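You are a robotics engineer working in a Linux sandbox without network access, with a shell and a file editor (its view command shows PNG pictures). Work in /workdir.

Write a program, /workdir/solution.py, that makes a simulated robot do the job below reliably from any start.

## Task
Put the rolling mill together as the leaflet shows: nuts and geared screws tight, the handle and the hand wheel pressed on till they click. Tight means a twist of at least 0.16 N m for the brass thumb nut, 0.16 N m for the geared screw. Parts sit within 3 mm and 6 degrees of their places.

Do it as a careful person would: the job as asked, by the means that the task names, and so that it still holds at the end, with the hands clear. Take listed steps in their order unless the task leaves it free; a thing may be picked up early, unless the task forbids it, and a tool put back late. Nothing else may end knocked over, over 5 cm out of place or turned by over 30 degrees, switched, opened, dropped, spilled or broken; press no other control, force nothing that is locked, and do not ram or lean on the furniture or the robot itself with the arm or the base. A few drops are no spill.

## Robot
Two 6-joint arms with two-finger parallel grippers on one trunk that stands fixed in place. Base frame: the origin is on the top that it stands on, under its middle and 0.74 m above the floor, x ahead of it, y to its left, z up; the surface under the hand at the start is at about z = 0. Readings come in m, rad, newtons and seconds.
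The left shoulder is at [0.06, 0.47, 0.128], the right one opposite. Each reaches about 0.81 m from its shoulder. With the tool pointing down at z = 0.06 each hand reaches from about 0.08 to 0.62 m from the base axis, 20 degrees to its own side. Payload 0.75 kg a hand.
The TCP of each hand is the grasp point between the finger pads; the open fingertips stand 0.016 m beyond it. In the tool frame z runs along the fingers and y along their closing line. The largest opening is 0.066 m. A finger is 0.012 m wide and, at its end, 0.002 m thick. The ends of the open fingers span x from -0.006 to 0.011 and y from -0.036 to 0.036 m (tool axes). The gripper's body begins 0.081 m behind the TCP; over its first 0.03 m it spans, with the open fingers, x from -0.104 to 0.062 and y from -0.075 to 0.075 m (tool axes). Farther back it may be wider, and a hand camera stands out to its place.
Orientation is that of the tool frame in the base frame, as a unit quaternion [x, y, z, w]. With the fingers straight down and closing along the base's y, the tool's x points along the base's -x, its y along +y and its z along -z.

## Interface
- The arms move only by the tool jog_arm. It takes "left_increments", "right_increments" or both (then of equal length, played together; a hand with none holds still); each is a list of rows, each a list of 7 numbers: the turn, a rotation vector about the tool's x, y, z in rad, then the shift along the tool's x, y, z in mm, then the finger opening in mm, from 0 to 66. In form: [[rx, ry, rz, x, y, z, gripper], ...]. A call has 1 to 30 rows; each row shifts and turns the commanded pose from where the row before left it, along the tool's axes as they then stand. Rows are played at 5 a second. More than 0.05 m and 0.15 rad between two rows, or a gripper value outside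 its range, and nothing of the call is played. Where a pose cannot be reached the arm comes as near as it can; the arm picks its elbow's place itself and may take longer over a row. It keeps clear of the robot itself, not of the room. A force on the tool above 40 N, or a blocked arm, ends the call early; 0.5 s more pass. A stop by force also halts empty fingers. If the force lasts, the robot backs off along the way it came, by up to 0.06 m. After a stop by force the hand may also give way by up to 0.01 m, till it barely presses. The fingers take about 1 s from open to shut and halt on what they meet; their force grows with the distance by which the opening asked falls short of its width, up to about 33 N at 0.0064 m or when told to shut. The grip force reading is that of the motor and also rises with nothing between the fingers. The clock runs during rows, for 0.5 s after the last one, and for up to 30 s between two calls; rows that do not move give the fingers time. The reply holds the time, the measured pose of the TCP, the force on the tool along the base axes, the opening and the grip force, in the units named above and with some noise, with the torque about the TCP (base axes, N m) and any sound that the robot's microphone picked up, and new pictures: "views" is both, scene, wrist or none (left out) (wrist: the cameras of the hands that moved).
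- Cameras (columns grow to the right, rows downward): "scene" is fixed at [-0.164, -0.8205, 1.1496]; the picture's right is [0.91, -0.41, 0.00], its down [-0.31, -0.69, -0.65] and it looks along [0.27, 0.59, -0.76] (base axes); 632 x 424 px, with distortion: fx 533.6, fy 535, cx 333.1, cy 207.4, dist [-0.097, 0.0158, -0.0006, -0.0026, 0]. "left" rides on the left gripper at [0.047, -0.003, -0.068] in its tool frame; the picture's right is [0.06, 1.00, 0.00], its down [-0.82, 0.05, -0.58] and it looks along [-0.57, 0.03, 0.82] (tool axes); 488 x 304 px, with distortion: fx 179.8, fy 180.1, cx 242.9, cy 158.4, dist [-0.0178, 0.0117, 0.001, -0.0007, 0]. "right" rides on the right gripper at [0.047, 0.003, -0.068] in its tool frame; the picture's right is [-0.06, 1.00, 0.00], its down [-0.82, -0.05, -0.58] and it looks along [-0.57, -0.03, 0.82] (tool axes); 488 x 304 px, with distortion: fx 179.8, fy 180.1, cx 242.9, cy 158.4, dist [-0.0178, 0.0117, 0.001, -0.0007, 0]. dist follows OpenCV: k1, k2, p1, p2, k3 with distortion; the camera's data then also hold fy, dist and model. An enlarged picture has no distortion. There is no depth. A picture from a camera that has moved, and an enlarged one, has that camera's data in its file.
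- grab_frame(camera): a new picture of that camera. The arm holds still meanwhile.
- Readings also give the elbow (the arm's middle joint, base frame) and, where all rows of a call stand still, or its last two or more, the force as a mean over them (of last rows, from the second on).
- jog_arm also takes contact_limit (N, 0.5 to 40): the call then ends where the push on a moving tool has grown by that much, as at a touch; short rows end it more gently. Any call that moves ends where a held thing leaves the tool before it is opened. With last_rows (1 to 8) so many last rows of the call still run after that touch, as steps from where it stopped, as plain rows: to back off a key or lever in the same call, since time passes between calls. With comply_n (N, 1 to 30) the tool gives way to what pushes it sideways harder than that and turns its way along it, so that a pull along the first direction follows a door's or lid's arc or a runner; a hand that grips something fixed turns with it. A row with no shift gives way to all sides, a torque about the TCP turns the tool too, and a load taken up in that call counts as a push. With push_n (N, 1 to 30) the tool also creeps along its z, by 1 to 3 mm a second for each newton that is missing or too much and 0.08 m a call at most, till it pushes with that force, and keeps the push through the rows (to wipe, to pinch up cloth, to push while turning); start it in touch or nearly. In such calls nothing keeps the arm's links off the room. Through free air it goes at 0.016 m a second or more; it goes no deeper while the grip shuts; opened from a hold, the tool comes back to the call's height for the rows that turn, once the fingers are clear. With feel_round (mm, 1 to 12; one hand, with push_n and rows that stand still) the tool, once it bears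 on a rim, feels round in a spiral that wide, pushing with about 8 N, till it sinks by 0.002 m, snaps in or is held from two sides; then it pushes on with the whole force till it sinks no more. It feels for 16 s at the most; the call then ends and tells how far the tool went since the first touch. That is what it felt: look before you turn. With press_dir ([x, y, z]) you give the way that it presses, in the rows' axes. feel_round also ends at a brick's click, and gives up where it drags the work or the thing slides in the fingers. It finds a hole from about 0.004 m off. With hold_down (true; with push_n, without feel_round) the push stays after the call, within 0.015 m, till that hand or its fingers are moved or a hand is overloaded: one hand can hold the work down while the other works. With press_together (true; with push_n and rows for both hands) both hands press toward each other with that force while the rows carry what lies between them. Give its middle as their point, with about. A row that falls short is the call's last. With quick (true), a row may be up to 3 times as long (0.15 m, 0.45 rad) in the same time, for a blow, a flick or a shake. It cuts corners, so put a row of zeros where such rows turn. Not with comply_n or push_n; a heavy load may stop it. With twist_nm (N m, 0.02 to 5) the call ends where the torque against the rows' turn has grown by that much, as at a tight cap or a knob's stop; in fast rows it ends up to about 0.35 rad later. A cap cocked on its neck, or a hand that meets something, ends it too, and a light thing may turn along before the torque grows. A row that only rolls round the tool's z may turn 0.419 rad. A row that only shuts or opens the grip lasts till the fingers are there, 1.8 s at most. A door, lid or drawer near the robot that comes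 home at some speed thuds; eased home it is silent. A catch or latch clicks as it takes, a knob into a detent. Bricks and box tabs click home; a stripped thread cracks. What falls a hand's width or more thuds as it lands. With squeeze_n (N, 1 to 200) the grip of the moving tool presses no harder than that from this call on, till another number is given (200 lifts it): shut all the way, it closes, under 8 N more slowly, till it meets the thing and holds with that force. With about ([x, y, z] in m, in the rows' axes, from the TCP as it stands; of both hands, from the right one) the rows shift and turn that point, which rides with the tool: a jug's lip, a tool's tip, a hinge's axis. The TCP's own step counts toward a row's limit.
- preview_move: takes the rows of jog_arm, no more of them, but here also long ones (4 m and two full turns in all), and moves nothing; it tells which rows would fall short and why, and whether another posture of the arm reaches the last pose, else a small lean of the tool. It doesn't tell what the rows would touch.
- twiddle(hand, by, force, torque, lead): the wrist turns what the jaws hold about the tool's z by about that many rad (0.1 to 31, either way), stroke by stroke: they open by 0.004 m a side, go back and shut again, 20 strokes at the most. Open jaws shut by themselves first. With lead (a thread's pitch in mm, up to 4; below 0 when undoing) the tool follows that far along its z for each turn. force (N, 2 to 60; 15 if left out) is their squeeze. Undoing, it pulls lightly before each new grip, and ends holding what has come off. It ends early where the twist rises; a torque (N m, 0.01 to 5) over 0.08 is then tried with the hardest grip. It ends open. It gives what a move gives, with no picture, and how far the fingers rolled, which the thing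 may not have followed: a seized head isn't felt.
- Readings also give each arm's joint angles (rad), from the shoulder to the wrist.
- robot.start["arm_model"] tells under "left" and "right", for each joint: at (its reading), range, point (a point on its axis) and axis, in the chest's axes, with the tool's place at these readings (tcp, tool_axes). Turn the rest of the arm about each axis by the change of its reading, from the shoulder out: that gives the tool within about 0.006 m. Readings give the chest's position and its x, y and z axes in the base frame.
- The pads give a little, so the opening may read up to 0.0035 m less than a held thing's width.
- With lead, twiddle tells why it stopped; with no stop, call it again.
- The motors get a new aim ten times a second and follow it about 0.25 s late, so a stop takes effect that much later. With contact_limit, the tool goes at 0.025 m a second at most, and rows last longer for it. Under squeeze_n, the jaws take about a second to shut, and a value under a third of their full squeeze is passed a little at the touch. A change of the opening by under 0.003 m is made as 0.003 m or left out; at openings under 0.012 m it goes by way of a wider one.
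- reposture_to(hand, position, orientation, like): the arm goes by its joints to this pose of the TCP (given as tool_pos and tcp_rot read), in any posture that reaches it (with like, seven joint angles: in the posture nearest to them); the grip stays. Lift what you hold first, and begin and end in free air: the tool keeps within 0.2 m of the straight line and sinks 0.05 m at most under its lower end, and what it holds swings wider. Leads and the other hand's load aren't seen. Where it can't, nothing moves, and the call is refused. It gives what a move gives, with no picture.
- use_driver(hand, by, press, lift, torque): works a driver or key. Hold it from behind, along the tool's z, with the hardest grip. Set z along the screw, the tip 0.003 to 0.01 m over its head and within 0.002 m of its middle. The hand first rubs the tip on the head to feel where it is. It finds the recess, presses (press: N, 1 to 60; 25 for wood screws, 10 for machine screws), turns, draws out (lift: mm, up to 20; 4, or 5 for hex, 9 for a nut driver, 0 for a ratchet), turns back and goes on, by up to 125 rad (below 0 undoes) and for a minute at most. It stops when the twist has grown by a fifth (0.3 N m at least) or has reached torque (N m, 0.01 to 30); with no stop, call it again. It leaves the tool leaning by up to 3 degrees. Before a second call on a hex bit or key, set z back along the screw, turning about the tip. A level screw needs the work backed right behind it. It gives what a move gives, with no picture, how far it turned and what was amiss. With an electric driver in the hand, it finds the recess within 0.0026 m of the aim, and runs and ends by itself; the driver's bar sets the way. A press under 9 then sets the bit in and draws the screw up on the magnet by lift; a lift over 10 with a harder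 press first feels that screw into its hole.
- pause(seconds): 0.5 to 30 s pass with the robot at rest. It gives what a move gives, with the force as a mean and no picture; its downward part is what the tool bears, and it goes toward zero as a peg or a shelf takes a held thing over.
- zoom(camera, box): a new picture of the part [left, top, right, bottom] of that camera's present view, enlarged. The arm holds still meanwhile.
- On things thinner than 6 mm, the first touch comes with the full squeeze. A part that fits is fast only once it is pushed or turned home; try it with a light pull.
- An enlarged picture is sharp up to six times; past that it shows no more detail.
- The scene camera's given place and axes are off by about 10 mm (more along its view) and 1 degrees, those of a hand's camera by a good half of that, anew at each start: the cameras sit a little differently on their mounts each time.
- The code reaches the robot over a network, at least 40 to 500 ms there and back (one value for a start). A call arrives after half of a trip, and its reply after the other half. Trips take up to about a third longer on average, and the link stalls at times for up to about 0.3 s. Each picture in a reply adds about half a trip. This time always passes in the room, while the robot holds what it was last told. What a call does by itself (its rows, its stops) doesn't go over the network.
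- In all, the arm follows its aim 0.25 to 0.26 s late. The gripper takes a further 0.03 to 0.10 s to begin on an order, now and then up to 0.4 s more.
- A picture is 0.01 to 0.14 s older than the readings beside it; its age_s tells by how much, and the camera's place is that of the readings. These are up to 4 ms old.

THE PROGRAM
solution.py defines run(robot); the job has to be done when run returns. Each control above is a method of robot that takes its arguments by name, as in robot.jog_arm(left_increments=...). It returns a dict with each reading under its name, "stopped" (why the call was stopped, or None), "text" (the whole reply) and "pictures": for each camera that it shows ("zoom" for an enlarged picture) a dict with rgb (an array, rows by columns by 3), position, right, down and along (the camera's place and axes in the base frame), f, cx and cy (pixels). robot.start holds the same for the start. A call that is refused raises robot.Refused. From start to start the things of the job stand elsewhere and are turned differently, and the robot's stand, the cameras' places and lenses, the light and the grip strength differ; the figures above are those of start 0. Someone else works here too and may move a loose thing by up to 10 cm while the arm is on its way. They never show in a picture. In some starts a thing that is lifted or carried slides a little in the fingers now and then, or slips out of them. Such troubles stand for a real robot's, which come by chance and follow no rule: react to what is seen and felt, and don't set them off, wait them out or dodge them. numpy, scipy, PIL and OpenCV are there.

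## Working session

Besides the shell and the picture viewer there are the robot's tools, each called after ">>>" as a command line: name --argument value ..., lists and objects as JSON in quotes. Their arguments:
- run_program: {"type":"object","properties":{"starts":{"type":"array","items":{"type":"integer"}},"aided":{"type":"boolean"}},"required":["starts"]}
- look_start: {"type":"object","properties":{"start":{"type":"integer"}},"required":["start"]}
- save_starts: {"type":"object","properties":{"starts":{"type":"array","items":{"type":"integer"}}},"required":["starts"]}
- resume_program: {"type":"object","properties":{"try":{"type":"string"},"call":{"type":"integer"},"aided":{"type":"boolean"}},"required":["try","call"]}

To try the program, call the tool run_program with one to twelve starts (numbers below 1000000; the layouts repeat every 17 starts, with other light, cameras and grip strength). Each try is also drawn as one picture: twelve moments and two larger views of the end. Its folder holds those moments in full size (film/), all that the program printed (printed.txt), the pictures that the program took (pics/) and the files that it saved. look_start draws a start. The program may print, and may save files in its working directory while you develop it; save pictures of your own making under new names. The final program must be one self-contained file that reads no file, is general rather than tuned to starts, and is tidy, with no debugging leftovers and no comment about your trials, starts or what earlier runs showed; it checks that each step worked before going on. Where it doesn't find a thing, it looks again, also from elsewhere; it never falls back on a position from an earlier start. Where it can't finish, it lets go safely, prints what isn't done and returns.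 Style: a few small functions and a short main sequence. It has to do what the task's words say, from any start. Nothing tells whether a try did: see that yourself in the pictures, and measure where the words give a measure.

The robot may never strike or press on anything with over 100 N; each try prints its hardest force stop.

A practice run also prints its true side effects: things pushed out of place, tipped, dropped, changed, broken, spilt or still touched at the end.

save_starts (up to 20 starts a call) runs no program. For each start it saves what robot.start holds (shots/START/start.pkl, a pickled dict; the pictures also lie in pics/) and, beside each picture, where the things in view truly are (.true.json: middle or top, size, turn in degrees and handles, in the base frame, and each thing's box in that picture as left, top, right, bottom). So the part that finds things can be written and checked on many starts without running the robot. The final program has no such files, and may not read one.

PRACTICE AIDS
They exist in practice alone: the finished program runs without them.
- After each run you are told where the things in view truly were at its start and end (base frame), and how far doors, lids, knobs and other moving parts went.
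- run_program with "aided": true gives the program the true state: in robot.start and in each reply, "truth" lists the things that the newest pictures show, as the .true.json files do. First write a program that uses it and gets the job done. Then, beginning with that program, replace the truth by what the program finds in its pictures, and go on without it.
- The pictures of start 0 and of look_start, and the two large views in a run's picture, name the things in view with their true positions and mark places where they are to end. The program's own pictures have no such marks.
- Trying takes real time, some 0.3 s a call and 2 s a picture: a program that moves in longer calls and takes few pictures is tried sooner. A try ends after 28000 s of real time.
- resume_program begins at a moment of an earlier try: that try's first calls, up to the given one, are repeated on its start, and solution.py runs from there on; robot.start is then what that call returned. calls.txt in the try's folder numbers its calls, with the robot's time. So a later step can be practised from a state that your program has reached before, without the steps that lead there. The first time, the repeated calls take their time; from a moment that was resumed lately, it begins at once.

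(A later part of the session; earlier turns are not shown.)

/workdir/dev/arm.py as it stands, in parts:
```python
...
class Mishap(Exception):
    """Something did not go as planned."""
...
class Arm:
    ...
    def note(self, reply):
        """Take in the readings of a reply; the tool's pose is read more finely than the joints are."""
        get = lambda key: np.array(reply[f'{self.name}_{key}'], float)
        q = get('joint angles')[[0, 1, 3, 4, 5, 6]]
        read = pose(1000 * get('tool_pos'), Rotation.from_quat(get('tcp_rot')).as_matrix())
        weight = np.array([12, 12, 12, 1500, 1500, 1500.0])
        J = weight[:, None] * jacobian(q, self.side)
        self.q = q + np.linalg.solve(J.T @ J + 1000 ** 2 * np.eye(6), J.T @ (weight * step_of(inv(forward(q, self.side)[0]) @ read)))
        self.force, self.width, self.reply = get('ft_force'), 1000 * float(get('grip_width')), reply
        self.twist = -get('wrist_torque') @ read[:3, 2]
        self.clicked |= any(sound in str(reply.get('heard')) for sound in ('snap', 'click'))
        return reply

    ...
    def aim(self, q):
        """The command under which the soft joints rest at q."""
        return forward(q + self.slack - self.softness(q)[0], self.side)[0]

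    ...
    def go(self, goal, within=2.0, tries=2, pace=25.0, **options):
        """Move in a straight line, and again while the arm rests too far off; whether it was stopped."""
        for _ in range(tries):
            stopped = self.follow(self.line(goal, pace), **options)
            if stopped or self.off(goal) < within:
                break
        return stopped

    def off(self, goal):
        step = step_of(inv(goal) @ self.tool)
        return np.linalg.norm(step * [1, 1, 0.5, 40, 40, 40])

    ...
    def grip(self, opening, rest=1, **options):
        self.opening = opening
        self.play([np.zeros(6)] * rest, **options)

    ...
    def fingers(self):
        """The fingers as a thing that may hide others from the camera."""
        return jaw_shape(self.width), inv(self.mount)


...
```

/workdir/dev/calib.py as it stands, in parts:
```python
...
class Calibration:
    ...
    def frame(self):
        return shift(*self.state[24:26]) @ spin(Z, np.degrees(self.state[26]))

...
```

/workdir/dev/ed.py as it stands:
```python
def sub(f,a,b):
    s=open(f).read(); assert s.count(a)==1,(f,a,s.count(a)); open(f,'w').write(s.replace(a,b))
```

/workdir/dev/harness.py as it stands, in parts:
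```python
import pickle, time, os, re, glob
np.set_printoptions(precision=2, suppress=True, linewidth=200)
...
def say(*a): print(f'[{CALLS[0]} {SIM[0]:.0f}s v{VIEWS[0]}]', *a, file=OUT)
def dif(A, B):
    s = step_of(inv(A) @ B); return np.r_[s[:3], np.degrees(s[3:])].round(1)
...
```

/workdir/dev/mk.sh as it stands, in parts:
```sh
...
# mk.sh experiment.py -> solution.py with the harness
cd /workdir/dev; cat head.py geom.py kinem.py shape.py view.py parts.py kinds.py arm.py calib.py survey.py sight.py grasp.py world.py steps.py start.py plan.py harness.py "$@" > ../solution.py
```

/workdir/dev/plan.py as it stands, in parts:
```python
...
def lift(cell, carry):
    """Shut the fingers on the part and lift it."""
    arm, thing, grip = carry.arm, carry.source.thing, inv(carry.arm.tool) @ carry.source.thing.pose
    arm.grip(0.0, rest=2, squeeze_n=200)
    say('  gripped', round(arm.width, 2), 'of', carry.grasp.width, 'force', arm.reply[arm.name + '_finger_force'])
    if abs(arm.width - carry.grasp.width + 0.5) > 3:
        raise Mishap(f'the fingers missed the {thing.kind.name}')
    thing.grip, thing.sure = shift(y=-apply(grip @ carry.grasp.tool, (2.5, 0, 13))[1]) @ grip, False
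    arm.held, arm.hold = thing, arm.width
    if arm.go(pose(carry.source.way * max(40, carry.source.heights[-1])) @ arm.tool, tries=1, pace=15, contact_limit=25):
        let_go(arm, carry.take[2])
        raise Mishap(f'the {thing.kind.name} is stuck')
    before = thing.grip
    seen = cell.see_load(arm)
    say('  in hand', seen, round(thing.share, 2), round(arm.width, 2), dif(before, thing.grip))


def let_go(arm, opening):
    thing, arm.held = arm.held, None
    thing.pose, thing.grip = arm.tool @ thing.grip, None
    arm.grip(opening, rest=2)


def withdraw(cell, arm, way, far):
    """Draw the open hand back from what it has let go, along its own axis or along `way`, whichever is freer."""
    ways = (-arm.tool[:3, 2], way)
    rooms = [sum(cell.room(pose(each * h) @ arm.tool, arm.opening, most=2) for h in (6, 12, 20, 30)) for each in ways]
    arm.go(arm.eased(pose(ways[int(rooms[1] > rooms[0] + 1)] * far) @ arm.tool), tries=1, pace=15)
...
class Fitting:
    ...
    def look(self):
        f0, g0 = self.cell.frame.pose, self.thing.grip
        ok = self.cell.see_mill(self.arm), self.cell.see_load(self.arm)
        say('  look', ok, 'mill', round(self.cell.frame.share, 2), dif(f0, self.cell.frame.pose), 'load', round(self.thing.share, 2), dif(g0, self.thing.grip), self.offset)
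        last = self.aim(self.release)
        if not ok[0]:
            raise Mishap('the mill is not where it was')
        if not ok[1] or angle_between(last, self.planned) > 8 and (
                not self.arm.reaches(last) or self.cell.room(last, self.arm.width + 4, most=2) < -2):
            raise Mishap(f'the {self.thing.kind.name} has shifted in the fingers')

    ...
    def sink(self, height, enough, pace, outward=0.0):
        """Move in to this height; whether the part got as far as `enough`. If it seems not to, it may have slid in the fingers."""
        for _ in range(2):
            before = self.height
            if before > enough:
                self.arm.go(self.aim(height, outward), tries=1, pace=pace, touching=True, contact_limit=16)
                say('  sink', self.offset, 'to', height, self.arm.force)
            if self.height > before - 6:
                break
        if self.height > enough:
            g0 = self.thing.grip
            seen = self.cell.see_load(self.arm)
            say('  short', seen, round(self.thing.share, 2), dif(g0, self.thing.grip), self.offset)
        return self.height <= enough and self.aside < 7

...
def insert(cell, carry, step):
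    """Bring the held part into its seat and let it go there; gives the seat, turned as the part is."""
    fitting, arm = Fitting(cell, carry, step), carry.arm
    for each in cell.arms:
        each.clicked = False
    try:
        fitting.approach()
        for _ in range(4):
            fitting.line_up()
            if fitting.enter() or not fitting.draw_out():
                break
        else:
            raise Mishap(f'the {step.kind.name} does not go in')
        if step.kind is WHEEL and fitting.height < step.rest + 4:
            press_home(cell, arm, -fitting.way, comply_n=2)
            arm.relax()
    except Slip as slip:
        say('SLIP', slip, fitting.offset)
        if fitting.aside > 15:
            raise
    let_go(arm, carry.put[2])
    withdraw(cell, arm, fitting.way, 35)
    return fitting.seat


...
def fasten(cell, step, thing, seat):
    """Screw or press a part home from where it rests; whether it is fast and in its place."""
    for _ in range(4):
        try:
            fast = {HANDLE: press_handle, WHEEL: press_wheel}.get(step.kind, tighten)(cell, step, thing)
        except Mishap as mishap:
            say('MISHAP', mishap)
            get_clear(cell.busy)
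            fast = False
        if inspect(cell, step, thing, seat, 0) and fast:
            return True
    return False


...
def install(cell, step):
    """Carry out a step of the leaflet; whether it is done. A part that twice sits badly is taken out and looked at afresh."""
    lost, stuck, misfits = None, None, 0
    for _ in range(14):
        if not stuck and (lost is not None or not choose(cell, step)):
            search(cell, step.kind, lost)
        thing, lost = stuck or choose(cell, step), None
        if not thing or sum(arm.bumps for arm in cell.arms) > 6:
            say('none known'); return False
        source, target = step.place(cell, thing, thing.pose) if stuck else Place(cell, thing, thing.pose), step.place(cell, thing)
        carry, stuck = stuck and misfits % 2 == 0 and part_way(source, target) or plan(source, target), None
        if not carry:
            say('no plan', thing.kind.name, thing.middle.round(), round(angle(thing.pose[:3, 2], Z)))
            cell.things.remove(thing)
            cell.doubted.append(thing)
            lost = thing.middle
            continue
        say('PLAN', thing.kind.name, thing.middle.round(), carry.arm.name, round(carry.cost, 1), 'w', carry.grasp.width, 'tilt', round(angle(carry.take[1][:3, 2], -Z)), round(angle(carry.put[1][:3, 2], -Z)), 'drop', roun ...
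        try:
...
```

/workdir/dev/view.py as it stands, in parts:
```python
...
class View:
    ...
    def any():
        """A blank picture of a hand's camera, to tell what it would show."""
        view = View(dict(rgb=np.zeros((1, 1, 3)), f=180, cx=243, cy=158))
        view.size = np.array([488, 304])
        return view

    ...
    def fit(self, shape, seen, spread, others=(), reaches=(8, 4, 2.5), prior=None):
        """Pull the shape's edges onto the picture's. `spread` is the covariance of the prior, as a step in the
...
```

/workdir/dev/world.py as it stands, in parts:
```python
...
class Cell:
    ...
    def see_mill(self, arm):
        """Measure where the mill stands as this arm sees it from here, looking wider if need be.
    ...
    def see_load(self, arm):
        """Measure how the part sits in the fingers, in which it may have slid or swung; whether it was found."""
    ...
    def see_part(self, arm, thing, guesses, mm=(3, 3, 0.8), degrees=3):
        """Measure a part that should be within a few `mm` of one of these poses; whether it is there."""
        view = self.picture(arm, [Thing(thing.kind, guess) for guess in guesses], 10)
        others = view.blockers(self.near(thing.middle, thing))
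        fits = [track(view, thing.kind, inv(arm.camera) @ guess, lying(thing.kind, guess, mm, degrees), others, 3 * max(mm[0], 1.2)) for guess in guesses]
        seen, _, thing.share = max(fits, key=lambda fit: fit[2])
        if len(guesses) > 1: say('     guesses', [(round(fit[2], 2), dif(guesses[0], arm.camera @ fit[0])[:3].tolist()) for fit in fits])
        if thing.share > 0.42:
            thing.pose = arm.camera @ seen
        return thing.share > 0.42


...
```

```bash
cd /workdir/dev; cat calib.py sight.py view.py
```

```text
# ---------------------------------------------------------------- calibration on the fingers and on the mill's frame

def spread(mm, degrees):
    """The covariance of a step; each argument is one number or three."""
    return np.diag(np.r_[np.broadcast_to(mm, 3), np.radians(np.broadcast_to(degrees, 3))] ** 2.0)


def carry(covariance, T):
    """The covariance of a step that is given in other axes, which stand at T in the present ones."""
    A = np.zeros((6, 6))
    A[:3, :3] = A[3:, 3:] = T[:3, :3]
    A[:3, 3:] = np.cross(T[:3, 3], T[:3, :3], axis=0)
    return A @ covariance @ A.T


class Calibration:
    """A Kalman filter over both arms' errors and the frame's place (x, y, heading)."""

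    def __init__(self, arms):
        self.arms, self.state = arms, np.zeros(27)
        arm = np.r_[np.radians([1.5, 0.8, 0.8, 3, 2, 3.5]), 5, 5, 9, np.radians([0.6, 0.6, 0.6])]
        self.covariance = np.diag(np.r_[arm, arm, 100, 100, 1] ** 2)

    def block(self, arm):
        return slice(0, 12) if arm.side == 1 else slice(12, 24)

    @property
    def frame(self):
        return shift(*self.state[24:26]) @ spin(Z, np.degrees(self.state[26]))

    def begin(self, frame):
        self.state[24:] = *frame[:2, 3], np.arctan2(frame[1, 0], frame[0, 0])

    def predict(self, arm, state, on_frame):
        """How the camera would see the frame, or else the hand."""
        errors = state[self.block(arm)]
        seen = inv(MOUNTS[arm.side] @ nudge(errors[6:]))
        if on_frame:
            seen = seen @ inv(forward(arm.q + errors[:6], arm.side)[0]) @ shift(*state[24:26]) @ spin(Z, np.degrees(state[26]))
        return seen

    def slope(self, arm, state, on_frame):
        back = inv(self.predict(arm, state, on_frame))
        D = np.array([back @ self.predict(arm, state + 1e-5 * e, on_frame) for e in np.eye(27)])
        return np.c_[D[:, :3, 3], D[:, 2, 1], D[:, 0, 2], D[:, 1, 0]].T / 1e-5

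    def expect(self, arm, on_frame):
        """The pose in which the camera should see it, and the covariance of that."""
        seen, H = self.predict(arm, self.state, on_frame), self.slope(arm, self.state, on_frame)
        return seen, H @ self.covariance @ H.T + self.noise(seen, on_frame)

    def noise(self, seen, on_frame):
        return carry(spread(0.5, 0.12) if on_frame else spread(0.1, 0.03), inv(seen))

    def learn(self, arm, seen, info, on_frame):
        noise = np.linalg.inv(2 * info + 1e-6 * np.eye(6)) + self.noise(seen, on_frame)
        state = self.state
        for _ in range(3):
            H = self.slope(arm, state, on_frame)
            gain = self.covariance @ H.T @ np.linalg.inv(H @ self.covariance @ H.T + noise)
            state = self.state + gain @ (step_of(inv(self.predict(arm, state, on_frame)) @ seen) + H @ (state - self.state))
        self.state, self.covariance = state, self.covariance - gain @ H @ self.covariance
        for each in self.arms:
            each.errors = state[self.block(each)]


def match(view, shape, poses, reach, others=(), scale=None):
    """Slide the shape over the picture from each of the poses; (score, pose) for each, the best first."""
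    found = []
    for seen in poses:
        points, tangents = view.edges(shape, seen, others, most=80)
        if len(points) >= 12:
            scale = scale or max(1, int(np.ptp(view.project(apply(seen, points)), axis=0).max() / 55))
            found.append(view.slide(points, tangents, seen, reach, scale))
    return sorted(found, key=lambda each: -each[0])


def calibrate_camera(calibration, arm):
    """Find where the camera sits from pictures of the fingers at two openings."""
    for opening in (OPEN, 30.0):
        arm.grip(opening, rest=2)
        view, fingers = arm.zoom([124, 76, 364, 226]), finger_shape(arm.width)
        fingers.solids = []
        seen, covariance = calibration.expect(arm, False)
        poses = [shift(z=z) @ seen for z in range(-24, 25, 3)] if opening == OPEN else [seen]
        fits = [view.fit(fingers, start, covariance, reaches=(12, 8, 4, 2.5), prior=seen)
                for _, start in match(view, fingers, poses, 90 if opening == OPEN else 6, scale=3)[:4]]
        seen, info, share = max(fits, key=lambda fit: fit[2])
        if share > 0.5:
            calibration.learn(arm, seen, info, False)
    arm.opening = OPEN


def look_poses(arm, point, distance, headings=range(-180, 180, 15), slopes=(0, 15, 30, 45), row=75):
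    """Reachable tool poses from which the point shows above the fingers, the view leaning by one of the slopes."""
    ray = arm.mount[:3, :3] @ unit([0, (row - 158) / 180, 1])
    hand = spin(Y, np.degrees(np.arctan2(-ray[0], ray[2]))) @ pose(-arm.mount[:3, 3] - distance * ray)
    poses = np.array([pose(point) @ spin(Z, heading) @ spin(Y, -slope) @ DOWN @ hand for slope in slopes for heading in headings])
    return poses[arm.reaches(poses)]


# ---------------------------------------------------------------- close looks

def refine(view, kind, start, prior, covariance, others, reaches):
    """Fit a part. Its edges are chamfered, so its size in the picture tells its distance only roughly."""
    middle, radius = kind.look.ball
    ray = np.r_[(middle - inv(prior)[:3, 3]) * 0.3 / radius, 0, 0, 0]
    covariance = covariance + np.outer(ray, ray)
    got, info, share = view.fit(kind.look, start, covariance, others, reaches, prior)
    return got @ nudge(-ray * (ray @ np.linalg.solve(covariance, step_of(inv(prior) @ got)))), info, share


def track(view, kind, seen, covariance, others, reach):
    """Fit a thing that should show at about `seen`, give or take `reach` mm: (pose, information, share of edges met)."""
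    pixels = view.f * reach / np.linalg.norm(apply(seen, kind.look.ball[0]))
    poses = [seen @ spin(Z, phase) for phase in kind.phases]
    starts = poses + [start for _, start in match(view, kind.look, poses, min(pixels, 120), others)[:2]]
    got, info, share = max((refine(view, kind, start, unspun(kind, start, seen, True), covariance, others, (10, 6, 4, 2.5))
                            for start in starts), key=lambda fit: fit[2])
    return unspun(kind, got, seen), info, share


def unspun(kind, T, like, back=False):
    """A round thing's pose T, turned about its axis to match another pose; with `back`, that one turned to match T."""
    R = inv(T) @ like
    turn = 0 if kind.turn else np.degrees(np.arctan2(R[1, 0] - R[0, 1], R[0, 0] + R[1, 1]))
    return like @ spin(Z, -turn) if back else T @ spin(Z, turn)


def recognise(view, kinds, believed, hiding, boards, reach=22.0):
    """The best account of what lies where a thing is believed to be, over these kinds and all their rests."""
    camera, others, middle = view.camera, view.blockers(hiding), believed.middle
    things = []
    for mm, degrees, favour in (((4, 4, 0.8), 3, 1.1), (4, 8, 0.85)):
        seen, _, share = track(view, believed.kind, inv(camera) @ believed.pose, lying(believed.kind, believed.pose, mm, degrees), others, 10)
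        if share > 0.6 or view.has_colour(believed.kind, seen, others):
            things.append(appraised(view, believed.kind, seen, share, others, favour))
    for kind in kinds:
        for rest in kind.rests:
            usual = rest is kind.rests[0]
            ways = [settled(kind, shift(*middle[:2]) @ spin(Z, heading) @ rest, boards)[0][0] for heading in kind.headings(rest, 12)]
            pixels = view.f * reach / np.linalg.norm(middle - camera[:3, 3])
            for _, seen in match(view, kind.rough, [inv(camera) @ T for T in ways], pixels, others)[:3 if usual else 2]:
                wanted, ray = apply(ways[0], kind.shape.ball[0]), apply(camera @ seen, kind.shape.ball[0]) - camera[:3, 3]
                T = shift(*camera[:3, 3] + ray * (wanted[2] - camera[2, 3]) / ray[2] - wanted) @ nearest(ways, camera @ seen)
                for T, covariance in settled(kind, T, boards):
                    if view.has_colour(kind, inv(camera) @ T, others):
                        seen, _, share = refine(view, kind, *[inv(camera) @ T] * 2, covariance + lying(kind, T, (1, 1, 0.5), (1, 1, 4)), others, (14, 9, 6, 4, 2.5))
                        things.append(appraised(view, kind, seen, share, others, 1 if usual else 0.85))
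    best = max(things, key=lambda thing: thing.evidence, default=None)
    if best and best.kind is GUARD and best.pose[2, 2] > 0.8:
        best.pose = camera @ facing(view, inv(camera) @ best.pose, others)
    if best and best.kind in (SHORT, TALL, BLACK, NUT):
        best = max([best, *rivals(view, best, kinds, others)], key=lambda thing: thing.explains * (1.12 if thing is best else 1))
    return best


def rivals(view, thing, kinds, others):
    """The part turned over, and its twin, fitted to the same outline as far as the table leaves room for them."""
    for kind in kinds:
        top = kind.shape.bounds[1, 2]
        for z, flip in itertools.product({0, thing.kind.shape.bounds[1, 2] - top}, (False, True)):
            T = thing.pose @ shift(z=z + flip * top) @ spin(X, 180 * flip)
            if (kind is not thing.kind or flip) and apply(T, kind.shape.points)[:, 2].min() > -4:
                seen, _, share = refine(view, kind, *[inv(view.camera) @ T] * 2, lying(kind, T, 1.5, 2), others, (9, 6, 4, 2.5))
                yield appraised(view, kind, seen, share, others, 1)


def facing(view, seen, others):
    """The standing guard's pose, turned round if its colour fills that outline better: its edges hardly tell front from back."""
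    poses = [seen, seen @ spin(Z, 180)]
    (red, _, blue), covers = view.colours(GUARD.shape, poses, others, 61)
    like, unlike = (np.abs(red - blue - np.median((red - blue)[where])) for where in (covers[0] & covers[1], ~covers[0] & ~covers[1]))
    say('  facing', [int(((like < unlike) == cover)[covers[0] != covers[1]].sum()) for cover in covers])
    return poses[np.argmax([((like < unlike) == cover).sum() for cover in covers])]


def nearest(poses, T):
    return min(poses, key=lambda each: angle_between(each, T))


def appraised(view, kind, seen, share, others, favour):
    thing = Thing(kind, view.camera @ seen)
    length = len(view.edges(kind.look, seen, others, 5000)[0]) * kind.look.pitch
    thing.share, thing.evidence, thing.explains = share, favour * (share - 0.3) * length ** 0.35, (share - 0.5) * length
    return thing


# ---------------------------------------------------------------- pictures, and shapes fitted to them

class View:
    """A picture without distortion. Poses called `seen` lead from a thing's axes to the camera's."""

    def __init__(self, picture, arm=None):
        rgb, self.f = picture['rgb'], float(picture['f'])
        self.centre = np.array([picture['cx'], picture['cy']], float)
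        if arm:
            self.arm, self.q, self.width = arm, arm.q, arm.width
        self.rgb, self.size = rgb, np.array(rgb.shape[1::-1])
        self.tone = cv2.GaussianBlur(np.sqrt(rgb.astype(np.float32) + 6) * 16, (0, 0), 0.7)
        self.maps = {}

    @staticmethod
    def any():
        """A blank picture of a hand's camera, to tell what it would show."""
        view = View(dict(rgb=np.zeros((1, 1, 3)), f=180, cx=243, cy=158))
        view.size = np.array([488, 304])
        return view

    def grain(self):
        """How much the tone rises from pixel to pixel where the picture shows nothing."""
        return np.median(np.linalg.norm(self.tone[2::3, ::3] - self.tone[:-2:3, ::3], axis=2)) / 2

    def project(self, points):
        return self.centre + self.f * points[..., :2] / np.maximum(points[..., 2:], 1.0)

    @property
    def camera(self):
        return forward(self.q + self.arm.errors[:6], self.arm.side)[0] @ self.arm.mount

    def blockers(self, things):
        """The fingers and these things, as (shape, seen)."""
        back = inv(self.camera)
        return [(jaw_shape(self.width), inv(self.arm.mount))] + [(thing.kind.shape, back @ thing.pose) for thing in things]

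    def shows(self, points, margin=3):
        pixels = self.project(points)
        return (points[..., 2] > 10) & (pixels > margin).all(-1) & (pixels < self.size - 1 - margin).all(-1)

    def edges(self, shape, seen, others=(), most=600):
        """The shape's edge points that are in sight; others are (shape, seen) of things that may hide it."""
        eye = inv(seen)[:3, 3]
        points, tangents = shape.outline(eye)
        keep = np.flatnonzero(self.shows(apply(seen, points)))
        keep = keep[np.linspace(0, len(keep) - 1, min(len(keep), 2 * most)).astype(int)]
        keep = keep[np.abs((unit(points[keep] - eye) * tangents[keep]).sum(1)) < 0.985]
        for other, where in [(shape, seen), *others]:
            if len(keep) and other.solids:
                nearer = points[keep] + unit(eye - points[keep]) * (0 if other is shape else 3.5)
                keep = keep[~other.hides(apply(inv(where) @ seen, nearer), inv(where)[:3, 3])]
        return points[keep], tangents[keep]

    def trace(self, points, tangents, seen):
        """Pixels of edge points, and the normals of the edges in the picture."""
        pixels = self.project(apply(seen, points))
        along = unit(self.project(apply(seen, points + 0.1 * tangents)) - pixels)
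        return pixels, along[:, ::-1] * [-1, 1]

    def colours(self, shape, poses, others, n=21):
        """The logs of red, green and blue at points in and round a thing, and for each of its poses which of them it covers."""
        pixels = self.project(apply(poses[0], shape.skin))
        pixels = pixels.min(0) + np.ptp(pixels, axis=0) * (np.indices((n, n)).reshape(2, -1).T / (n - 1) - 0.15) / 0.7
        rays = unit(np.c_[(pixels - self.centre) / self.f, np.ones(len(pixels))])
        shown, before = self.shows(2000 * rays), rays * (np.linalg.norm(apply(poses[0], shape.ball[0])) - shape.ball[1] / 2)
        for other, where in others:
            shown &= ~other.hides(apply(inv(where), before), inv(where)[:3, 3])
        covers = [shape.hides(apply(inv(seen), 2000 * rays), inv(seen)[:3, 3])[shown] for seen in poses]
        return np.log(self.rgb[tuple(pixels[shown].astype(int).T[::-1])] + 10.0).T, covers

    def has_colour(self, kind, seen, others=()):
        """Whether the outline of a thing is filled with the colour of its kind, set against what lies round it."""
        if kind.colour is None or not self.shows(apply(seen, kind.shape.ball[0]), -20):
            return kind.colour is None
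        logs, (inside,) = self.colours(kind.shape, [seen], others)
        if min(inside.sum(), (~inside).sum()) < 15:
            return False
        (r, g, b), around = logs[:, inside], logs[:, ~inside]
        (cool, warm), red = np.percentile(r - b, (25, 60)), np.median(r - g)
        warmer, lighter = warm - np.median(around[0] - around[2]), np.median(g) - np.median(around[1])
        glare = np.median(r) > 5.5 or np.median(r) > 5.3 and lighter > 0.08 and np.percentile(r - b, 90) > warm + 0.08
        return {'brass': red < 0.65 and (warm > 0.55 and warmer > 0.2 or glare), 'red': red > 0.55, 'blue': warm < -0.1,
                'black': cool < 0.42 and lighter < (0.15 if kind is SCREW else -0.1), 'steel': cool < 0.3 and lighter > -0.6}[kind.colour]

    def edge_maps(self, scale, floor=2.0):
        """For each of eight directions, how clearly an edge runs that way near each pixel of a smaller copy."""
        if scale not in self.maps:
            small = cv2.resize(self.tone, None, fx=1 / scale, fy=1 / scale, interpolation=cv2.INTER_AREA)
            gx, gy = cv2.Sobel(small, -1, 1, 0) / 8, cv2.Sobel(small, -1, 0, 1) / 8
            xx, yy, xy = (gx * gx).sum(2), (gy * gy).sum(2), (gx * gy).sum(2)
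            power, way = xx + yy, np.arctan2(2 * xy, xx - yy) / 2
            clear = power / (power + 0.5 * cv2.blur(power, (7, 7)) + 4 * np.median(power) + floor)
            maps = [(clear * np.cos(way - k * np.pi / 8) ** 12).astype(np.float32) for k in range(8)]
            self.maps[scale] = np.array([cv2.GaussianBlur(cv2.dilate(m, np.ones((2, 2))), (0, 0), 0.8) for m in maps])
        return self.maps[scale]

    def slide(self, points, tangents, seen, reach, scale):
        """Slide the edges over the picture by up to `reach` pixels: the best score and the pose that gives it."""
        maps, r = self.edge_maps(scale), int(np.ceil(reach / scale))
        if (scale, r) not in self.maps:
            self.maps[scale, r] = np.pad(maps, ((0, 0), (r, r), (r, r)), constant_values=0.15)
        pixels, normals = self.trace(points, tangents, seen)
        ways = np.round(np.arctan2(normals[:, 1], normals[:, 0]) * 8 / np.pi).astype(int) % 8
        cells = np.clip(np.round((pixels + 0.5) / scale).astype(int), 0, np.array(maps.shape[:0:-1]) - 1)
        windows = np.lib.stride_tricks.sliding_window_view(self.maps[scale, r], (2 * r + 1, 2 * r + 1), (1, 2))
        score = windows[ways, cells[:, 1], cells[:, 0]].mean(0)
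        row, column = np.unravel_index(score.argmax(), score.shape)
        middle = apply(seen, points.mean(0))
        moved = middle + np.array([column - r, row - r, 0]) * scale * middle[2] / self.f
        return score.max(), nudge(np.r_[0, 0, 0, np.cross(unit(middle), unit(moved))]) @ seen

    def crossings(self, pixels, normals, reach):
        """Along each normal: the places of the colour steps within reach, and their strengths."""
        s = np.arange(-reach - 2, reach + 3, dtype=np.float32)
        along = normals[:, ::-1] * [1, -1]
        profile = 0
        for t in (-1.5, 0, 1.5):
            grid = ((pixels + t * along)[:, None] + s[:, None] * normals[:, None]).astype(np.float32)
            profile = profile + cv2.remap(self.tone, grid[..., 0], grid[..., 1], cv2.INTER_LINEAR, borderMode=cv2.BORDER_REPLICATE) / 3
        rise = np.linalg.norm(profile[:, 2:] - profile[:, :-2], axis=2) / 2
        a, b, c = rise[:, :-2], rise[:, 1:-1], rise[:, 2:]
        floor = 1.0 + 2.0 * min(np.median(rise), 2.5 * self.grain)
        strength = np.where((b > a) & (b >= c), b * b / (b * b + floor ** 2 + 0.1 * b.max(1, keepdims=True) ** 2), 0)
        return s[2:-2] + np.clip(0.5 * (a - c) / np.minimum(a - 2 * b + c, -1e-6), -0.5, 0.5), strength

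    def fit(self, shape, seen, spread, others=(), reaches=(8, 4, 2.5), prior=None):
        """Pull the shape's edges onto the picture's. `spread` is the covariance of the prior, as a step in the
        shape's axes. Gives the pose, the information that the picture adds and the share of edges that were met."""
        prior, stiff = seen if prior is None else prior, np.linalg.inv(spread)
        for reach in reaches:
            points, tangents = self.edges(shape, seen, others)
            if len(points) < 12:
                return seen, np.zeros((6, 6)), 0.0
            pixels, normals = self.trace(points, tangents, seen)
            places, strength = self.crossings(pixels, normals, int(np.ceil(reach)) + 1)
            for width in np.geomspace(reach * 0.6, max(reach * 0.25, 0.7), 4):
                inside = apply(seen, points)
                gaps = places - ((self.project(inside) - pixels) * normals).sum(1, keepdims=True)
                votes = strength / (1 + (gaps / width) ** 2) ** 2
                pick = np.arange(len(points)), votes.argmax(1)
                slope = np.c_[normals, -(normals * inside[:, :2]).sum(1) / inside[:, 2]] * self.f / inside[:, 2:] @ seen[:3, :3]
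                J = np.c_[slope, np.cross(points, slope)]
                weights = votes[pick] * min(1, 40 / len(points)) / max(0.7, 0.15 * self.f / inside[:, 2].mean()) ** 2
                info = J.T * weights @ J
                seen = seen @ nudge(np.linalg.solve(info + stiff, J.T * weights @ gaps[pick] - stiff @ step_of(inv(prior) @ seen)))
        return seen, info, float(np.mean((strength * (np.abs(gaps) < max(1.2, 0.3 * self.f / inside[:, 2].mean()))).max(1) > 0.35))
```

```bash
cd /workdir/dev; export OMP_NUM_THREADS=1 OPENBLAS_NUM_THREADS=1; cat > /tmp/e1.py <<'E'
from ed import sub
sub('arm.py',"""        self.clicked |= any(sound in str(reply.get('heard')) for sound in ('snap', 'click'))
""","""        heard = str(reply.get('heard'))
        self.clicked = (self.clicked or 'snap' in heard or 'click' in heard) and 'pop' not in heard
""")
sub('plan.py',"""    arm.held, arm.hold = thing, arm.width
""","""    arm.held, arm.hold = thing, arm.width
""")
sub('plan.py',"""    before = thing.grip
    seen = cell.see_load(arm)
    say('  in hand', seen, round(thing.share, 2), round(arm.width, 2), dif(before, thing.grip))
""","""    before = thing.grip  #dbg
    cell.see_load(arm)
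    say('  in hand', round(thing.share, 2), round(arm.width, 2), dif(before, thing.grip))
""")
sub('plan.py',"""def let_go(arm, opening):
    thing, arm.held = arm.held, None
    thing.pose, thing.grip = arm.tool @ thing.grip, None
    arm.grip(opening, rest=2)
""","""def let_go(arm, opening):
    \"\"\"Open the fingers. A hand that springs aside is brought back, or it would drag the part along as it leaves.\"\"\"
    thing, arm.held, tool = arm.held, None, arm.tool
    thing.pose, thing.grip = tool @ thing.grip, None
    arm.grip(opening, rest=2)
    if arm.off(tool) > 4.5:
        say('  sprang', dif(tool, arm.tool))
        arm.go(tool, within=2.5, tries=5, pace=6)
        say('  back', dif(tool, arm.tool), arm.force)
""")
sub('plan.py',"""        f0, g0 = self.cell.frame.pose, self.thing.grip
        ok = self.cell.see_mill(self.arm), self.cell.see_load(self.arm)
        say('  look', ok, 'mill', round(self.cell.frame.share, 2), dif(f0, self.cell.frame.pose), 'load', round(self.thing.share, 2), dif(g0, self.thing.grip), self.offset)
        last = self.aim(self.release)
        if not ok[0]:
            raise Mishap('the mill is not where it was')
        if not ok[1] or angle_between""","""        \"\"\"Measure the mill and the part afresh.\"\"\"
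        f0, g0 = self.cell.frame.pose, self.thing.grip  #dbg
        if not self.cell.see_mill(self.arm):
            raise Mishap('the mill is not where it was')
        seen, last = self.cell.see_load(self.arm), self.aim(self.release)
        say('  look', seen, 'mill', round(self.cell.frame.share, 2), dif(f0, self.cell.frame.pose), 'load', round(self.thing.share, 2), dif(g0, self.thing.grip), self.offset)
        if not seen or angle_between""")
sub('plan.py',"""            g0 = self.thing.grip
            seen = self.cell.see_load(self.arm)
            say('  short', seen, round""","""            g0 = self.thing.grip  #dbg
            self.cell.see_load(self.arm)
            say('  short', round""")
sub('plan.py',"""    except Slip as slip:
        say('SLIP', slip, fitting.offset)
""","""    except Slip:
        say('SLIP', fitting.offset)
""")
sub('plan.py',"""        except Mishap as mishap:
            say('MISHAP', mishap)
            get_clear""","""        except Mishap:
            say('MISHAP', sys.exc_info()[1])
            get_clear""")
sub('plan.py',"""        except Mishap as mishap:
            say('MISHAP', mishap, carry""","""        except Mishap:
            say('MISHAP', sys.exc_info()[1], carry""")
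sub('plan.py',"""            say('none known'); return False
""","""            say('none known')
            return False
""")
sub('world.py',"""        if len(guesses) > 1: say('     guesses', [(round(fit[2], 2), dif(guesses[0], arm.camera @ fit[0])[:3].tolist()) for fit in fits])
""","""        if len(guesses) > 1: say('     guesses', [(round(fit[2], 2), dif(guesses[0], arm.camera @ fit[0])[:3].tolist()) for fit in fits])  #dbg
""")
sub('harness.py',"import pickle, time, os, re, glob","import pickle, time, os, re, glob, sys")
E
PYTHONPATH=. python /tmp/e1.py; cat dry.py; cat survey.py
```

```text
"""dry.py START [words]: mock run from the saved survey world (no startup)."""
import sys,os,pickle,glob,numpy as np
os.makedirs('/tmp/dry',exist_ok=True); os.chdir('/tmp/dry'); n=os.environ['START']=sys.argv[1]
sys.path.insert(0,'/workdir/dev'); from mock import Mock
G={}; exec(compile(open('/workdir/solution.py').read(),'solution.py','exec'),G)
G['Arm'].softness=lambda s,q:np.zeros((2,6))
_t=G['_track']; G['_track']=lambda v,k,seen,*a:(lambda r:(seen,r[1],0.8))(_t(v,k,seen,*a))
def rec(view,kinds,b,*a,**k):
    t=G['Thing'](b.kind,b.pose); t.share=.8; return t
G['_recognise']=rec
_p=G['lift']
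def lift(cell,carry): M.width=carry.grasp.width; return _p(cell,carry)
G['lift']=lift
W=[G['Thing'](G['KK'][a],b) for a,b,_ in pickle.load(open(f'/workdir/dev/world{n}.pkl','rb'))]
def find_frame(cell): cell.calibration.begin(W[0].pose); return cell.arms[0]
G['find_frame']=find_frame; G['find_fixtures']=lambda *a:(W[1:4],640.); _fp=G['find_parts']
G['find_parts']=lambda *a:W[4:] if len(a[1])>19 else []
G['frame_look']=lambda *a:1.0
M=Mock(G,int(n))
try: G['run'](M)
finally: print('\n'.join(l[:200] for l in open('out.txt').read().split('\n') if any(w in l for w in sys.argv[2:] or ['PLAN','FAIL','MISHAP','no plan'])))
# ---------------------------------------------------------------- finding things in pictures from above

class Survey:
    """The edges of several pictures, laid over each other at any height above the table. Rows run along x.
    What the `hiding` things cover is left out, and so are the edges of the `explained` ones and, with them, of the table."""
    CORNER, CELL, SIZE = np.array([-60.0, -640.0]), 2.0, (400, 660)

    def __init__(self, views, hiding, explained=()):
        self.layers, self.levels = [], {}
        for view in views:
            lens, step = np.array([[view.f, 0, view.centre[0]], [0, view.f, view.centre[1]], [0, 0, 1]]), self.CELL / 2
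            ground = np.c_[[0, step, 0, 0], [step, 0, 0, 0], [*self.CORNER + step / 2, 0, 1]]
            flat = cv2.warpPerspective(view.rgb, lens @ inv(view.camera)[:3] @ ground, (2 * self.SIZE[1], 2 * self.SIZE[0]),
                                       flags=cv2.INTER_LINEAR | cv2.WARP_INVERSE_MAP, borderMode=cv2.BORDER_REFLECT)
            edges = View(dict(rgb=flat, f=1, cx=0, cy=0)).edge_maps(2, floor=40.0)
            coarse = apply(inv(view.camera), self.grid(0.25))
            free = view.shows(coarse)
            for shape, seen in view.blockers(hiding):
                free[free] = ~shape.hides(apply(inv(seen), coarse[free]), inv(seen)[:3, 3])
            free = cv2.resize(cv2.erode(free.astype(np.float32), np.ones((3, 3))), self.SIZE[::-1])
            eye, unknown = view.camera[:3, 3], np.ones(self.SIZE, np.float32)
            for thing in explained:
                points = apply(thing.pose, view.edges(thing.kind.look, inv(view.camera) @ thing.pose, most=1000)[0]) - eye
                cells = ((eye - points * eye[2] / points[:, 2:])[:, :2] - self.CORNER) / self.CELL
                unknown[tuple(np.clip(cells, 0, np.array(self.SIZE) - 1).astype(int).T)] = 0
            if explained:
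                unknown[(cv2.blur(edges[0], (1, 61)) > 0.4) | (cv2.blur(edges[4], (61, 1)) > 0.4)] = 0
            free *= cv2.erode(unknown, np.ones((3, 3)))
            maps = np.dstack([*edges, np.ones(self.SIZE, np.float32)]) * free[..., None]
            self.layers.append((eye, np.split((255 * maps).astype(np.uint8), 3, axis=2)))

    @classmethod
    def grid(cls, fine=1):
        """Points of the table top, `fine` of them to a cell."""
        x, y = (cls.CORNER[k] + (np.arange(int(cls.SIZE[k] * fine)) + 0.5) * cls.CELL / fine for k in (0, 1))
        return np.dstack(np.broadcast_arrays(x[:, None], y[None, :], 0.0))

    def level(self, z):
        if z not in self.levels:
            total = np.zeros((*self.SIZE, 9), np.uint16)
            for eye, maps in self.layers:
                k, (row, column) = 1 - z / eye[2], (eye[:2] - self.CORNER) / self.CELL - 0.5
                M = np.array([[k, 0, column * (1 - k)], [0, k, row * (1 - k)]])
                total += np.dstack([cv2.warpAffine(np.ascontiguousarray(part), M, self.SIZE[::-1]) for part in maps])
            count = total[..., 8:] / np.float32(255)
            self.levels[z] = np.ascontiguousarray(np.moveaxis(((total[..., :8] + 4) / (count + 0.15)).astype(np.uint8), 2, 0))
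        return self.levels[z]

    def score(self, points, tangents):
        """For each cell, how well these edges are met when they are shifted there: those along their main direction
        and those across it, so that a long line counts for little."""
        totals, (n, m) = np.zeros((2, *self.SIZE), np.uint16), self.SIZE
        angles = np.arctan2(tangents[:, 1], -tangents[:, 0])
        across = np.cos(2 * angles - np.angle(np.exp(2j * angles).sum())) < 0
        across = across.astype(int) if across.mean() > 0.05 else np.arange(len(angles)) % 2
        for (i, j, z), way, k in zip(np.round(points / [self.CELL, self.CELL, 4]).astype(int), np.round(angles * 8 / np.pi).astype(int), across):
            totals[k, max(0, -i):n - max(0, i), max(0, -j):m - max(0, j)] += \
                self.level(4 * z)[way % 8, max(0, i):n - max(0, -i), max(0, j):m - max(0, -j)]
        return cv2.sqrt(cv2.multiply(*totals, scale=1 / np.prod(np.bincount(across, minlength=2) + 1) / 255 ** 2, dtype=cv2.CV_32F))

    def propose(self, kind, rest, count, free, headings, raised=None, most=60):
        """(score, pose) for the likeliest places of a kind in one rest, over the free cells; `raised` marks those on a board."""
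        shape, eye = kind.rough, 5000 * rest[2, :3]
        points, tangents = shape.outline(eye)
        keep = np.flatnonzero(~shape.hides(points, eye) & (shape.depth(points + 2.5 * rest[2, :3]) < -0.4) &
                              (np.abs(tangents @ rest[2, :3]) < 0.6) & (apply(rest, points)[:, 2] < 120))
        if len(keep) < 4:
            return []
        keep = keep[np.linspace(0, len(keep) - 1, min(most, len(keep))).astype(int)]
        best, which, poses = np.zeros(self.SIZE, np.float32), np.zeros(self.SIZE, np.uint16), []
        for heading, z in itertools.product(headings, (0,) if raised is None else (0, BOARD)):
            poses.append(shift(z=z) @ spin(Z, heading) @ rest)
            score = self.score(apply(poses[-1], points[keep]), tangents[keep] @ poses[-1][:3, :3].T)
            better = (score > best) if raised is None else (score > best) & (raised == (z > 0))
            np.copyto(best, score, where=better)
            np.copyto(which, len(poses) - 1, where=better)
        best *= free
        apart = 13 if kind in PARTS else 101
        peaks = np.argwhere((best == cv2.dilate(best, np.ones((apart, apart)))) & (best > 0.12))
        peaks = peaks[np.argsort(-best[tuple(peaks.T)])[:count]]
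        return [(best[i, j], shift(*self.CORNER + (np.array([i, j]) + 0.5) * self.CELL) @ poses[which[i, j]]) for i, j in peaks]


def lying(kind, T, mm, degrees):
    """The covariance, in the thing's axes, of a pose that is this unsure along and about the table's axes."""
    return carry(spread(mm, degrees), inv(T) @ pose(apply(T, kind.shape.ball[0])))


def weigh(kind, T, covariance, views, hiding, most=4, reach=6):
    """Fit a thing to the views that show it best. It keeps the share of its edges that they all bear out, and the evidence."""
    thing, shown = Thing(kind, T), []
    for view in views:
        seen = inv(view.camera) @ T
        if view.shows(apply(seen, kind.shape.skin[::4])).mean() > 0.2:
            others = view.blockers(hiding)
            shown.append((len(view.edges(kind.look, seen, others, 5000)[0]) * kind.look.pitch + 1, view, inv(view.camera), others))
    shown = sorted(shown, key=lambda each: -each[0])[:most]
    hues = sum(view.has_colour(kind, back @ T, others) for _, view, back, others in shown)
    if not hues:
        return thing
    for allowed, reaches in ((covariance, (reach, reach * 0.6, 2.5)), (lying(kind, T, 1.0, 1.0), (2.5, 2.5))):
        T, stiff, pull, shares = thing.pose, np.linalg.inv(allowed), np.zeros(6), []
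        for _, view, back, others in shown:
            got, info, share = view.fit(kind.look, back @ T, allowed, others, reaches)
            weight = share ** 2 * np.linalg.inv(np.linalg.inv(info + 1e-6 * np.eye(6)) + lying(kind, T, 1.0, 0.4))
            stiff, pull = stiff + weight, pull + weight @ step_of(inv(back @ T) @ got)
            shares.append(share)
        thing.pose = T @ nudge(np.linalg.solve(stiff, pull))
        thing.share = np.average(shares, weights=[each[0] ** 2 * (share + 0.01) for each, share in zip(shown, shares)])
        thing.share -= 0.12 * (hues < len(shown) / 3)
        thing.evidence = (thing.share - 0.42) * np.sqrt(shown[0][0])
        if thing.share < 0.42:
            break
    return thing


def on_board(boards, points):
    return np.any([(np.abs(apply(inv(board.pose), points)[..., :2]) < 135).all(-1) for board in boards], axis=0)


def settled(kind, T, boards):
    """(pose, covariance) for the ways in which a thing may rest about there: flat, or leaning on a board's edge."""
    middle = apply(T, kind.shape.ball[0])
    flat = shift(z=BOARD * on_board(boards, middle) - apply(T, kind.shape.points)[:, 2].min()) @ T
    ways = [(flat, lying(kind, flat, (3, 3, 0.8), (1, 1, 6)))]
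    for board in boards:
        local = apply(inv(board.pose), middle)
        axis = int(abs(local[1]) > abs(local[0]))
        if -4 < abs(local[axis]) - 135 < 0.8 * kind.shape.ball[1] and abs(local[1 - axis]) < 150:
            along = np.cross(Z, board.pose[:3, axis] * np.sign(local[axis]))
            for lean in (12, 20, 28):
                T = pose(middle) @ spin(along, lean) @ pose(-middle) @ flat
                T = shift(z=-apply(T, kind.shape.points)[:, 2].min()) @ T
                ways.append((T, lying(kind, T, (3, 3, 1.5), (4, 4, 6))))
    return [(T @ spin(Z, phase), covariance) for T, covariance in ways for phase in kind.phases]


def clash(part, other):
    """Whether a part would take up the same room as another thing."""
    T, shape = inv(other.pose) @ part.pose, part.kind.shape
    return other.kind.shape.depth(apply(T, 0.7 * shape.skin + 0.3 * shape.ball[0])).max() > 0.5 or other.kind.shape.gap(shape, T) < -4


def find_fixtures(views, frame):
    """The two boards, the leaflet, and the y of the wall's foot."""
    survey, found = Survey(views, [frame]), []
    x, y, _ = np.moveaxis(survey.grid(), 2, 0)
    for kind, free, turn in ((ROLLER_BOARD, abs(y) < 520, 180), (PARTS_BOARD, abs(y) < 520, 180), (LEAFLET, (x > 450) & (abs(y) < 250), 21)):
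        poses = survey.propose(kind, kind.rests[0], 4, free, np.arange(-turn, turn, 1.5), most=200)
        found.append(max((weigh(kind, T, lying(kind, T, (3, 3, 0.5), (0.3, 0.3, 1.5)), views, [frame], 5) for _, T in poses),
                         key=lambda thing: thing.evidence))
    line = (survey.level(0)[0] * (y > 560))[(x[:, 0] > 200) & (x[:, 0] < 640)].mean(0) / 255
    return found, y[0, line.argmax()] if line.max() > 0.15 else NEAREST_WALL


def coloured(kind, proposals, views, hiding):
    """The proposed poses, the likeliest first and eight at most for one spot, at which the views show the kind's colour."""
    spots, sights = np.zeros((0, 2)), [(view, inv(view.camera), view.blockers(hiding)) for view in views]
    for _, T in sorted(proposals, key=lambda each: -each[0]):
        middle = apply(T, kind.shape.ball[0])[:2]
        if (np.linalg.norm(spots - middle, axis=1) < 20).sum() < 8:
            spots = np.vstack([spots, middle])
            if sum(view.has_colour(kind, back @ T, others) for view, back, others in sights) > (len(views) > 4):
                yield T


def propped(kind, T, things):
    """The pose, raised till the part no longer sinks into any of the things."""
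    near = [thing for thing in things if thing.kind.shape.gap(kind.shape, inv(thing.pose) @ T, 1) < 0]
    return next((shift(z=z) @ T for z in range(0, 21, 2)
                 if all(thing.kind.shape.gap(kind.shape, inv(thing.pose) @ shift(z=z) @ T, 1) > -2.5 for thing in near)), T)


class Finder:
    """Finds the wanted parts (a list of kinds) among the known things. Each sighting has to pass `check`,
    and where one has come to nothing before, it has to be the clearer."""

    def __init__(self, views, wanted, known, boards, doubted=(), check=bool):
        self.views, self.wanted, self.known, self.boards, self.found = views, list(wanted), list(known), boards, []
        self.doubted, self.check = doubted, check
        self.tall = [thing for thing in known if thing.kind in (FRAME, LEAFLET, GUARD, ROBOT, WALL)]

    def take(self, candidates, solid, least=0.52):
        for thing in sorted(candidates, key=lambda each: -each.evidence):
            near = max(12, thing.kind.shape.ball[1] / 2)
            doubts = sum(other.kind is thing.kind and np.linalg.norm(other.middle - thing.middle) < near for other in self.doubted)
            others = [other for other in solid + self.found if other.kind in PARTS or thing.share < 0.8 or self.check is bool]
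            if thing.share > least + 0.15 * doubts and thing.kind in self.wanted and not any(clash(thing, other) for other in others) \
                    and self.check(thing):
                self.found.append(thing)
                if thing.kind in self.wanted:
                    self.wanted.remove(thing.kind)

    def free(self):
        """The cells of a survey that lie on the table and over which no part is known."""
        x, y, _ = np.moveaxis(Survey.grid(), 2, 0)
        side = max(thing.pose[1, 3] for thing in self.known if thing.kind is WALL)
        free = ((x < BACK_WALL - 8) & (y > side - TOP_WIDTH) & (y < side - 8) & (np.hypot(x - 60, abs(y) - 470) > 122)).astype(np.uint8)
        for thing in self.known + self.found:
            if thing.kind in PARTS:
                cells = (apply(thing.pose, thing.kind.shape.skin)[:, :2] - Survey.CORNER) / Survey.CELL
                cv2.fillConvexPoly(free, cv2.convexHull(cells[:, ::-1].astype(np.int32)), 0)
        return free

    def in_holders(self):
        places = [(kind, board.pose @ place @ spin(Z, phase)) for board in self.boards for holder, kind, place in HOLDERS
                  if holder is board.kind and kind in self.wanted for phase in kind.phases]
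        self.take([weigh(kind, T, lying(kind, T, (2, 2, 1), 2), self.views, self.tall) for kind, T in places],
                  [thing for thing in self.known if thing not in self.boards])

    def at_rest(self):
        """Parts that lie level, or lean on a board's edge."""
        survey = Survey(self.views, self.tall)
        raised = on_board(self.boards, survey.grid())
        for family in ([BRIDGE], [GUARD], [PLAIN, GROOVED], [SHORT, TALL, GEAR], [BLACK, SCREW, HANDLE, WHEEL], [TABLE], [NUT], [WASHER]):
            candidates, free = [], self.free()
            for kind in (kind for kind in family if kind in self.wanted):
                for rest in kind.rests:
                    usual = rest is kind.rests[0]
                    proposals = survey.propose(kind, rest, 30, free, kind.headings(rest, 10), raised)
                    for T in itertools.islice(coloured(kind, proposals, self.views, self.tall), 5 if usual else 3):
                        for twin in twins(kind) if usual else (kind,):
                            for way in settled(twin, T, self.boards):
                                candidates.append(weigh(twin, *way, self.views, self.tall))
                                candidates[-1].evidence *= 1 if usual else 0.75
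            self.take(candidates, self.known, 0.58)
        self.found = [self.tilted(thing) for thing in self.found]

    def tilted(self, thing):
        """A part that fits only roughly, or the same one leaning a little if that fits much better."""
        kind, middle, others = thing.kind, pose(thing.middle), [other for other in self.known + self.found if other is not thing]
        if thing.share > 0.75 or thing.sure or kind in (PLAIN, GROOVED):
            return thing
        poses = [middle @ spin(spin(Z, way)[:3, 0], 16) @ inv(middle) @ thing.pose for way in range(0, 360, 45)]
        poses = [propped(kind, shift(z=-apply(T, kind.shape.points)[:, 2].min()) @ T, others) for T in poses]
        best = self.fitted(kind, poses, 2)[0]
        say('tilted', kind.name, thing.middle.round(), round(thing.share, 2), round(best.share, 2), round(angle(best.pose[:3, 2], Z)))
        return best if best.share > thing.share + 0.09 else thing

    def fitted(self, kind, poses, count):
        """Parts fitted from the best few of these rough poses, the best first."""
        rough = sorted((weigh(kind, T, lying(kind, T, 3, 7), self.views, self.tall, reach=8) for T in poses), key=lambda each: -each.evidence)
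        return sorted((weigh(kind, thing.pose @ spin(Z, phase), lying(kind, thing.pose, 2, 4), self.views, self.tall)
                       for thing in rough[:count] for phase in kind.phases), key=lambda each: -each.evidence)

    def any_way_up(self):
        """Parts that lie on the frame or are propped up on anything."""
        things, hiding = self.known + self.found, [thing for thing in self.tall if thing.kind is not FRAME]
        survey = Survey(self.views, hiding, [thing for thing in things if thing not in hiding])
        for kind in dict.fromkeys(self.wanted):
            free = self.free()
            proposals = [each for rest in kind.leanings() for each in survey.propose(kind, shift(z=4) @ rest, 12, free, kind.headings(rest, 15), most=40)]
            poses = [propped(kind, shift(z=-4) @ T, things) for T in itertools.islice(coloured(kind, proposals, self.views, self.tall), 150)]
            rough = self.fitted(kind, poses, 5)
            self.take(rough, self.known, 0.56)
            say('odd', kind.name, [(t.middle.round().tolist(), round(float(t.share), 2), round(angle(t.pose[:3, 2], Z))) for t in rough[:5]])


def find_parts(*arguments):
    finder = Finder(*arguments)
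    for stage in (finder.in_holders, finder.at_rest, finder.any_way_up):
        if finder.wanted:
            stage()
    return finder.found
```

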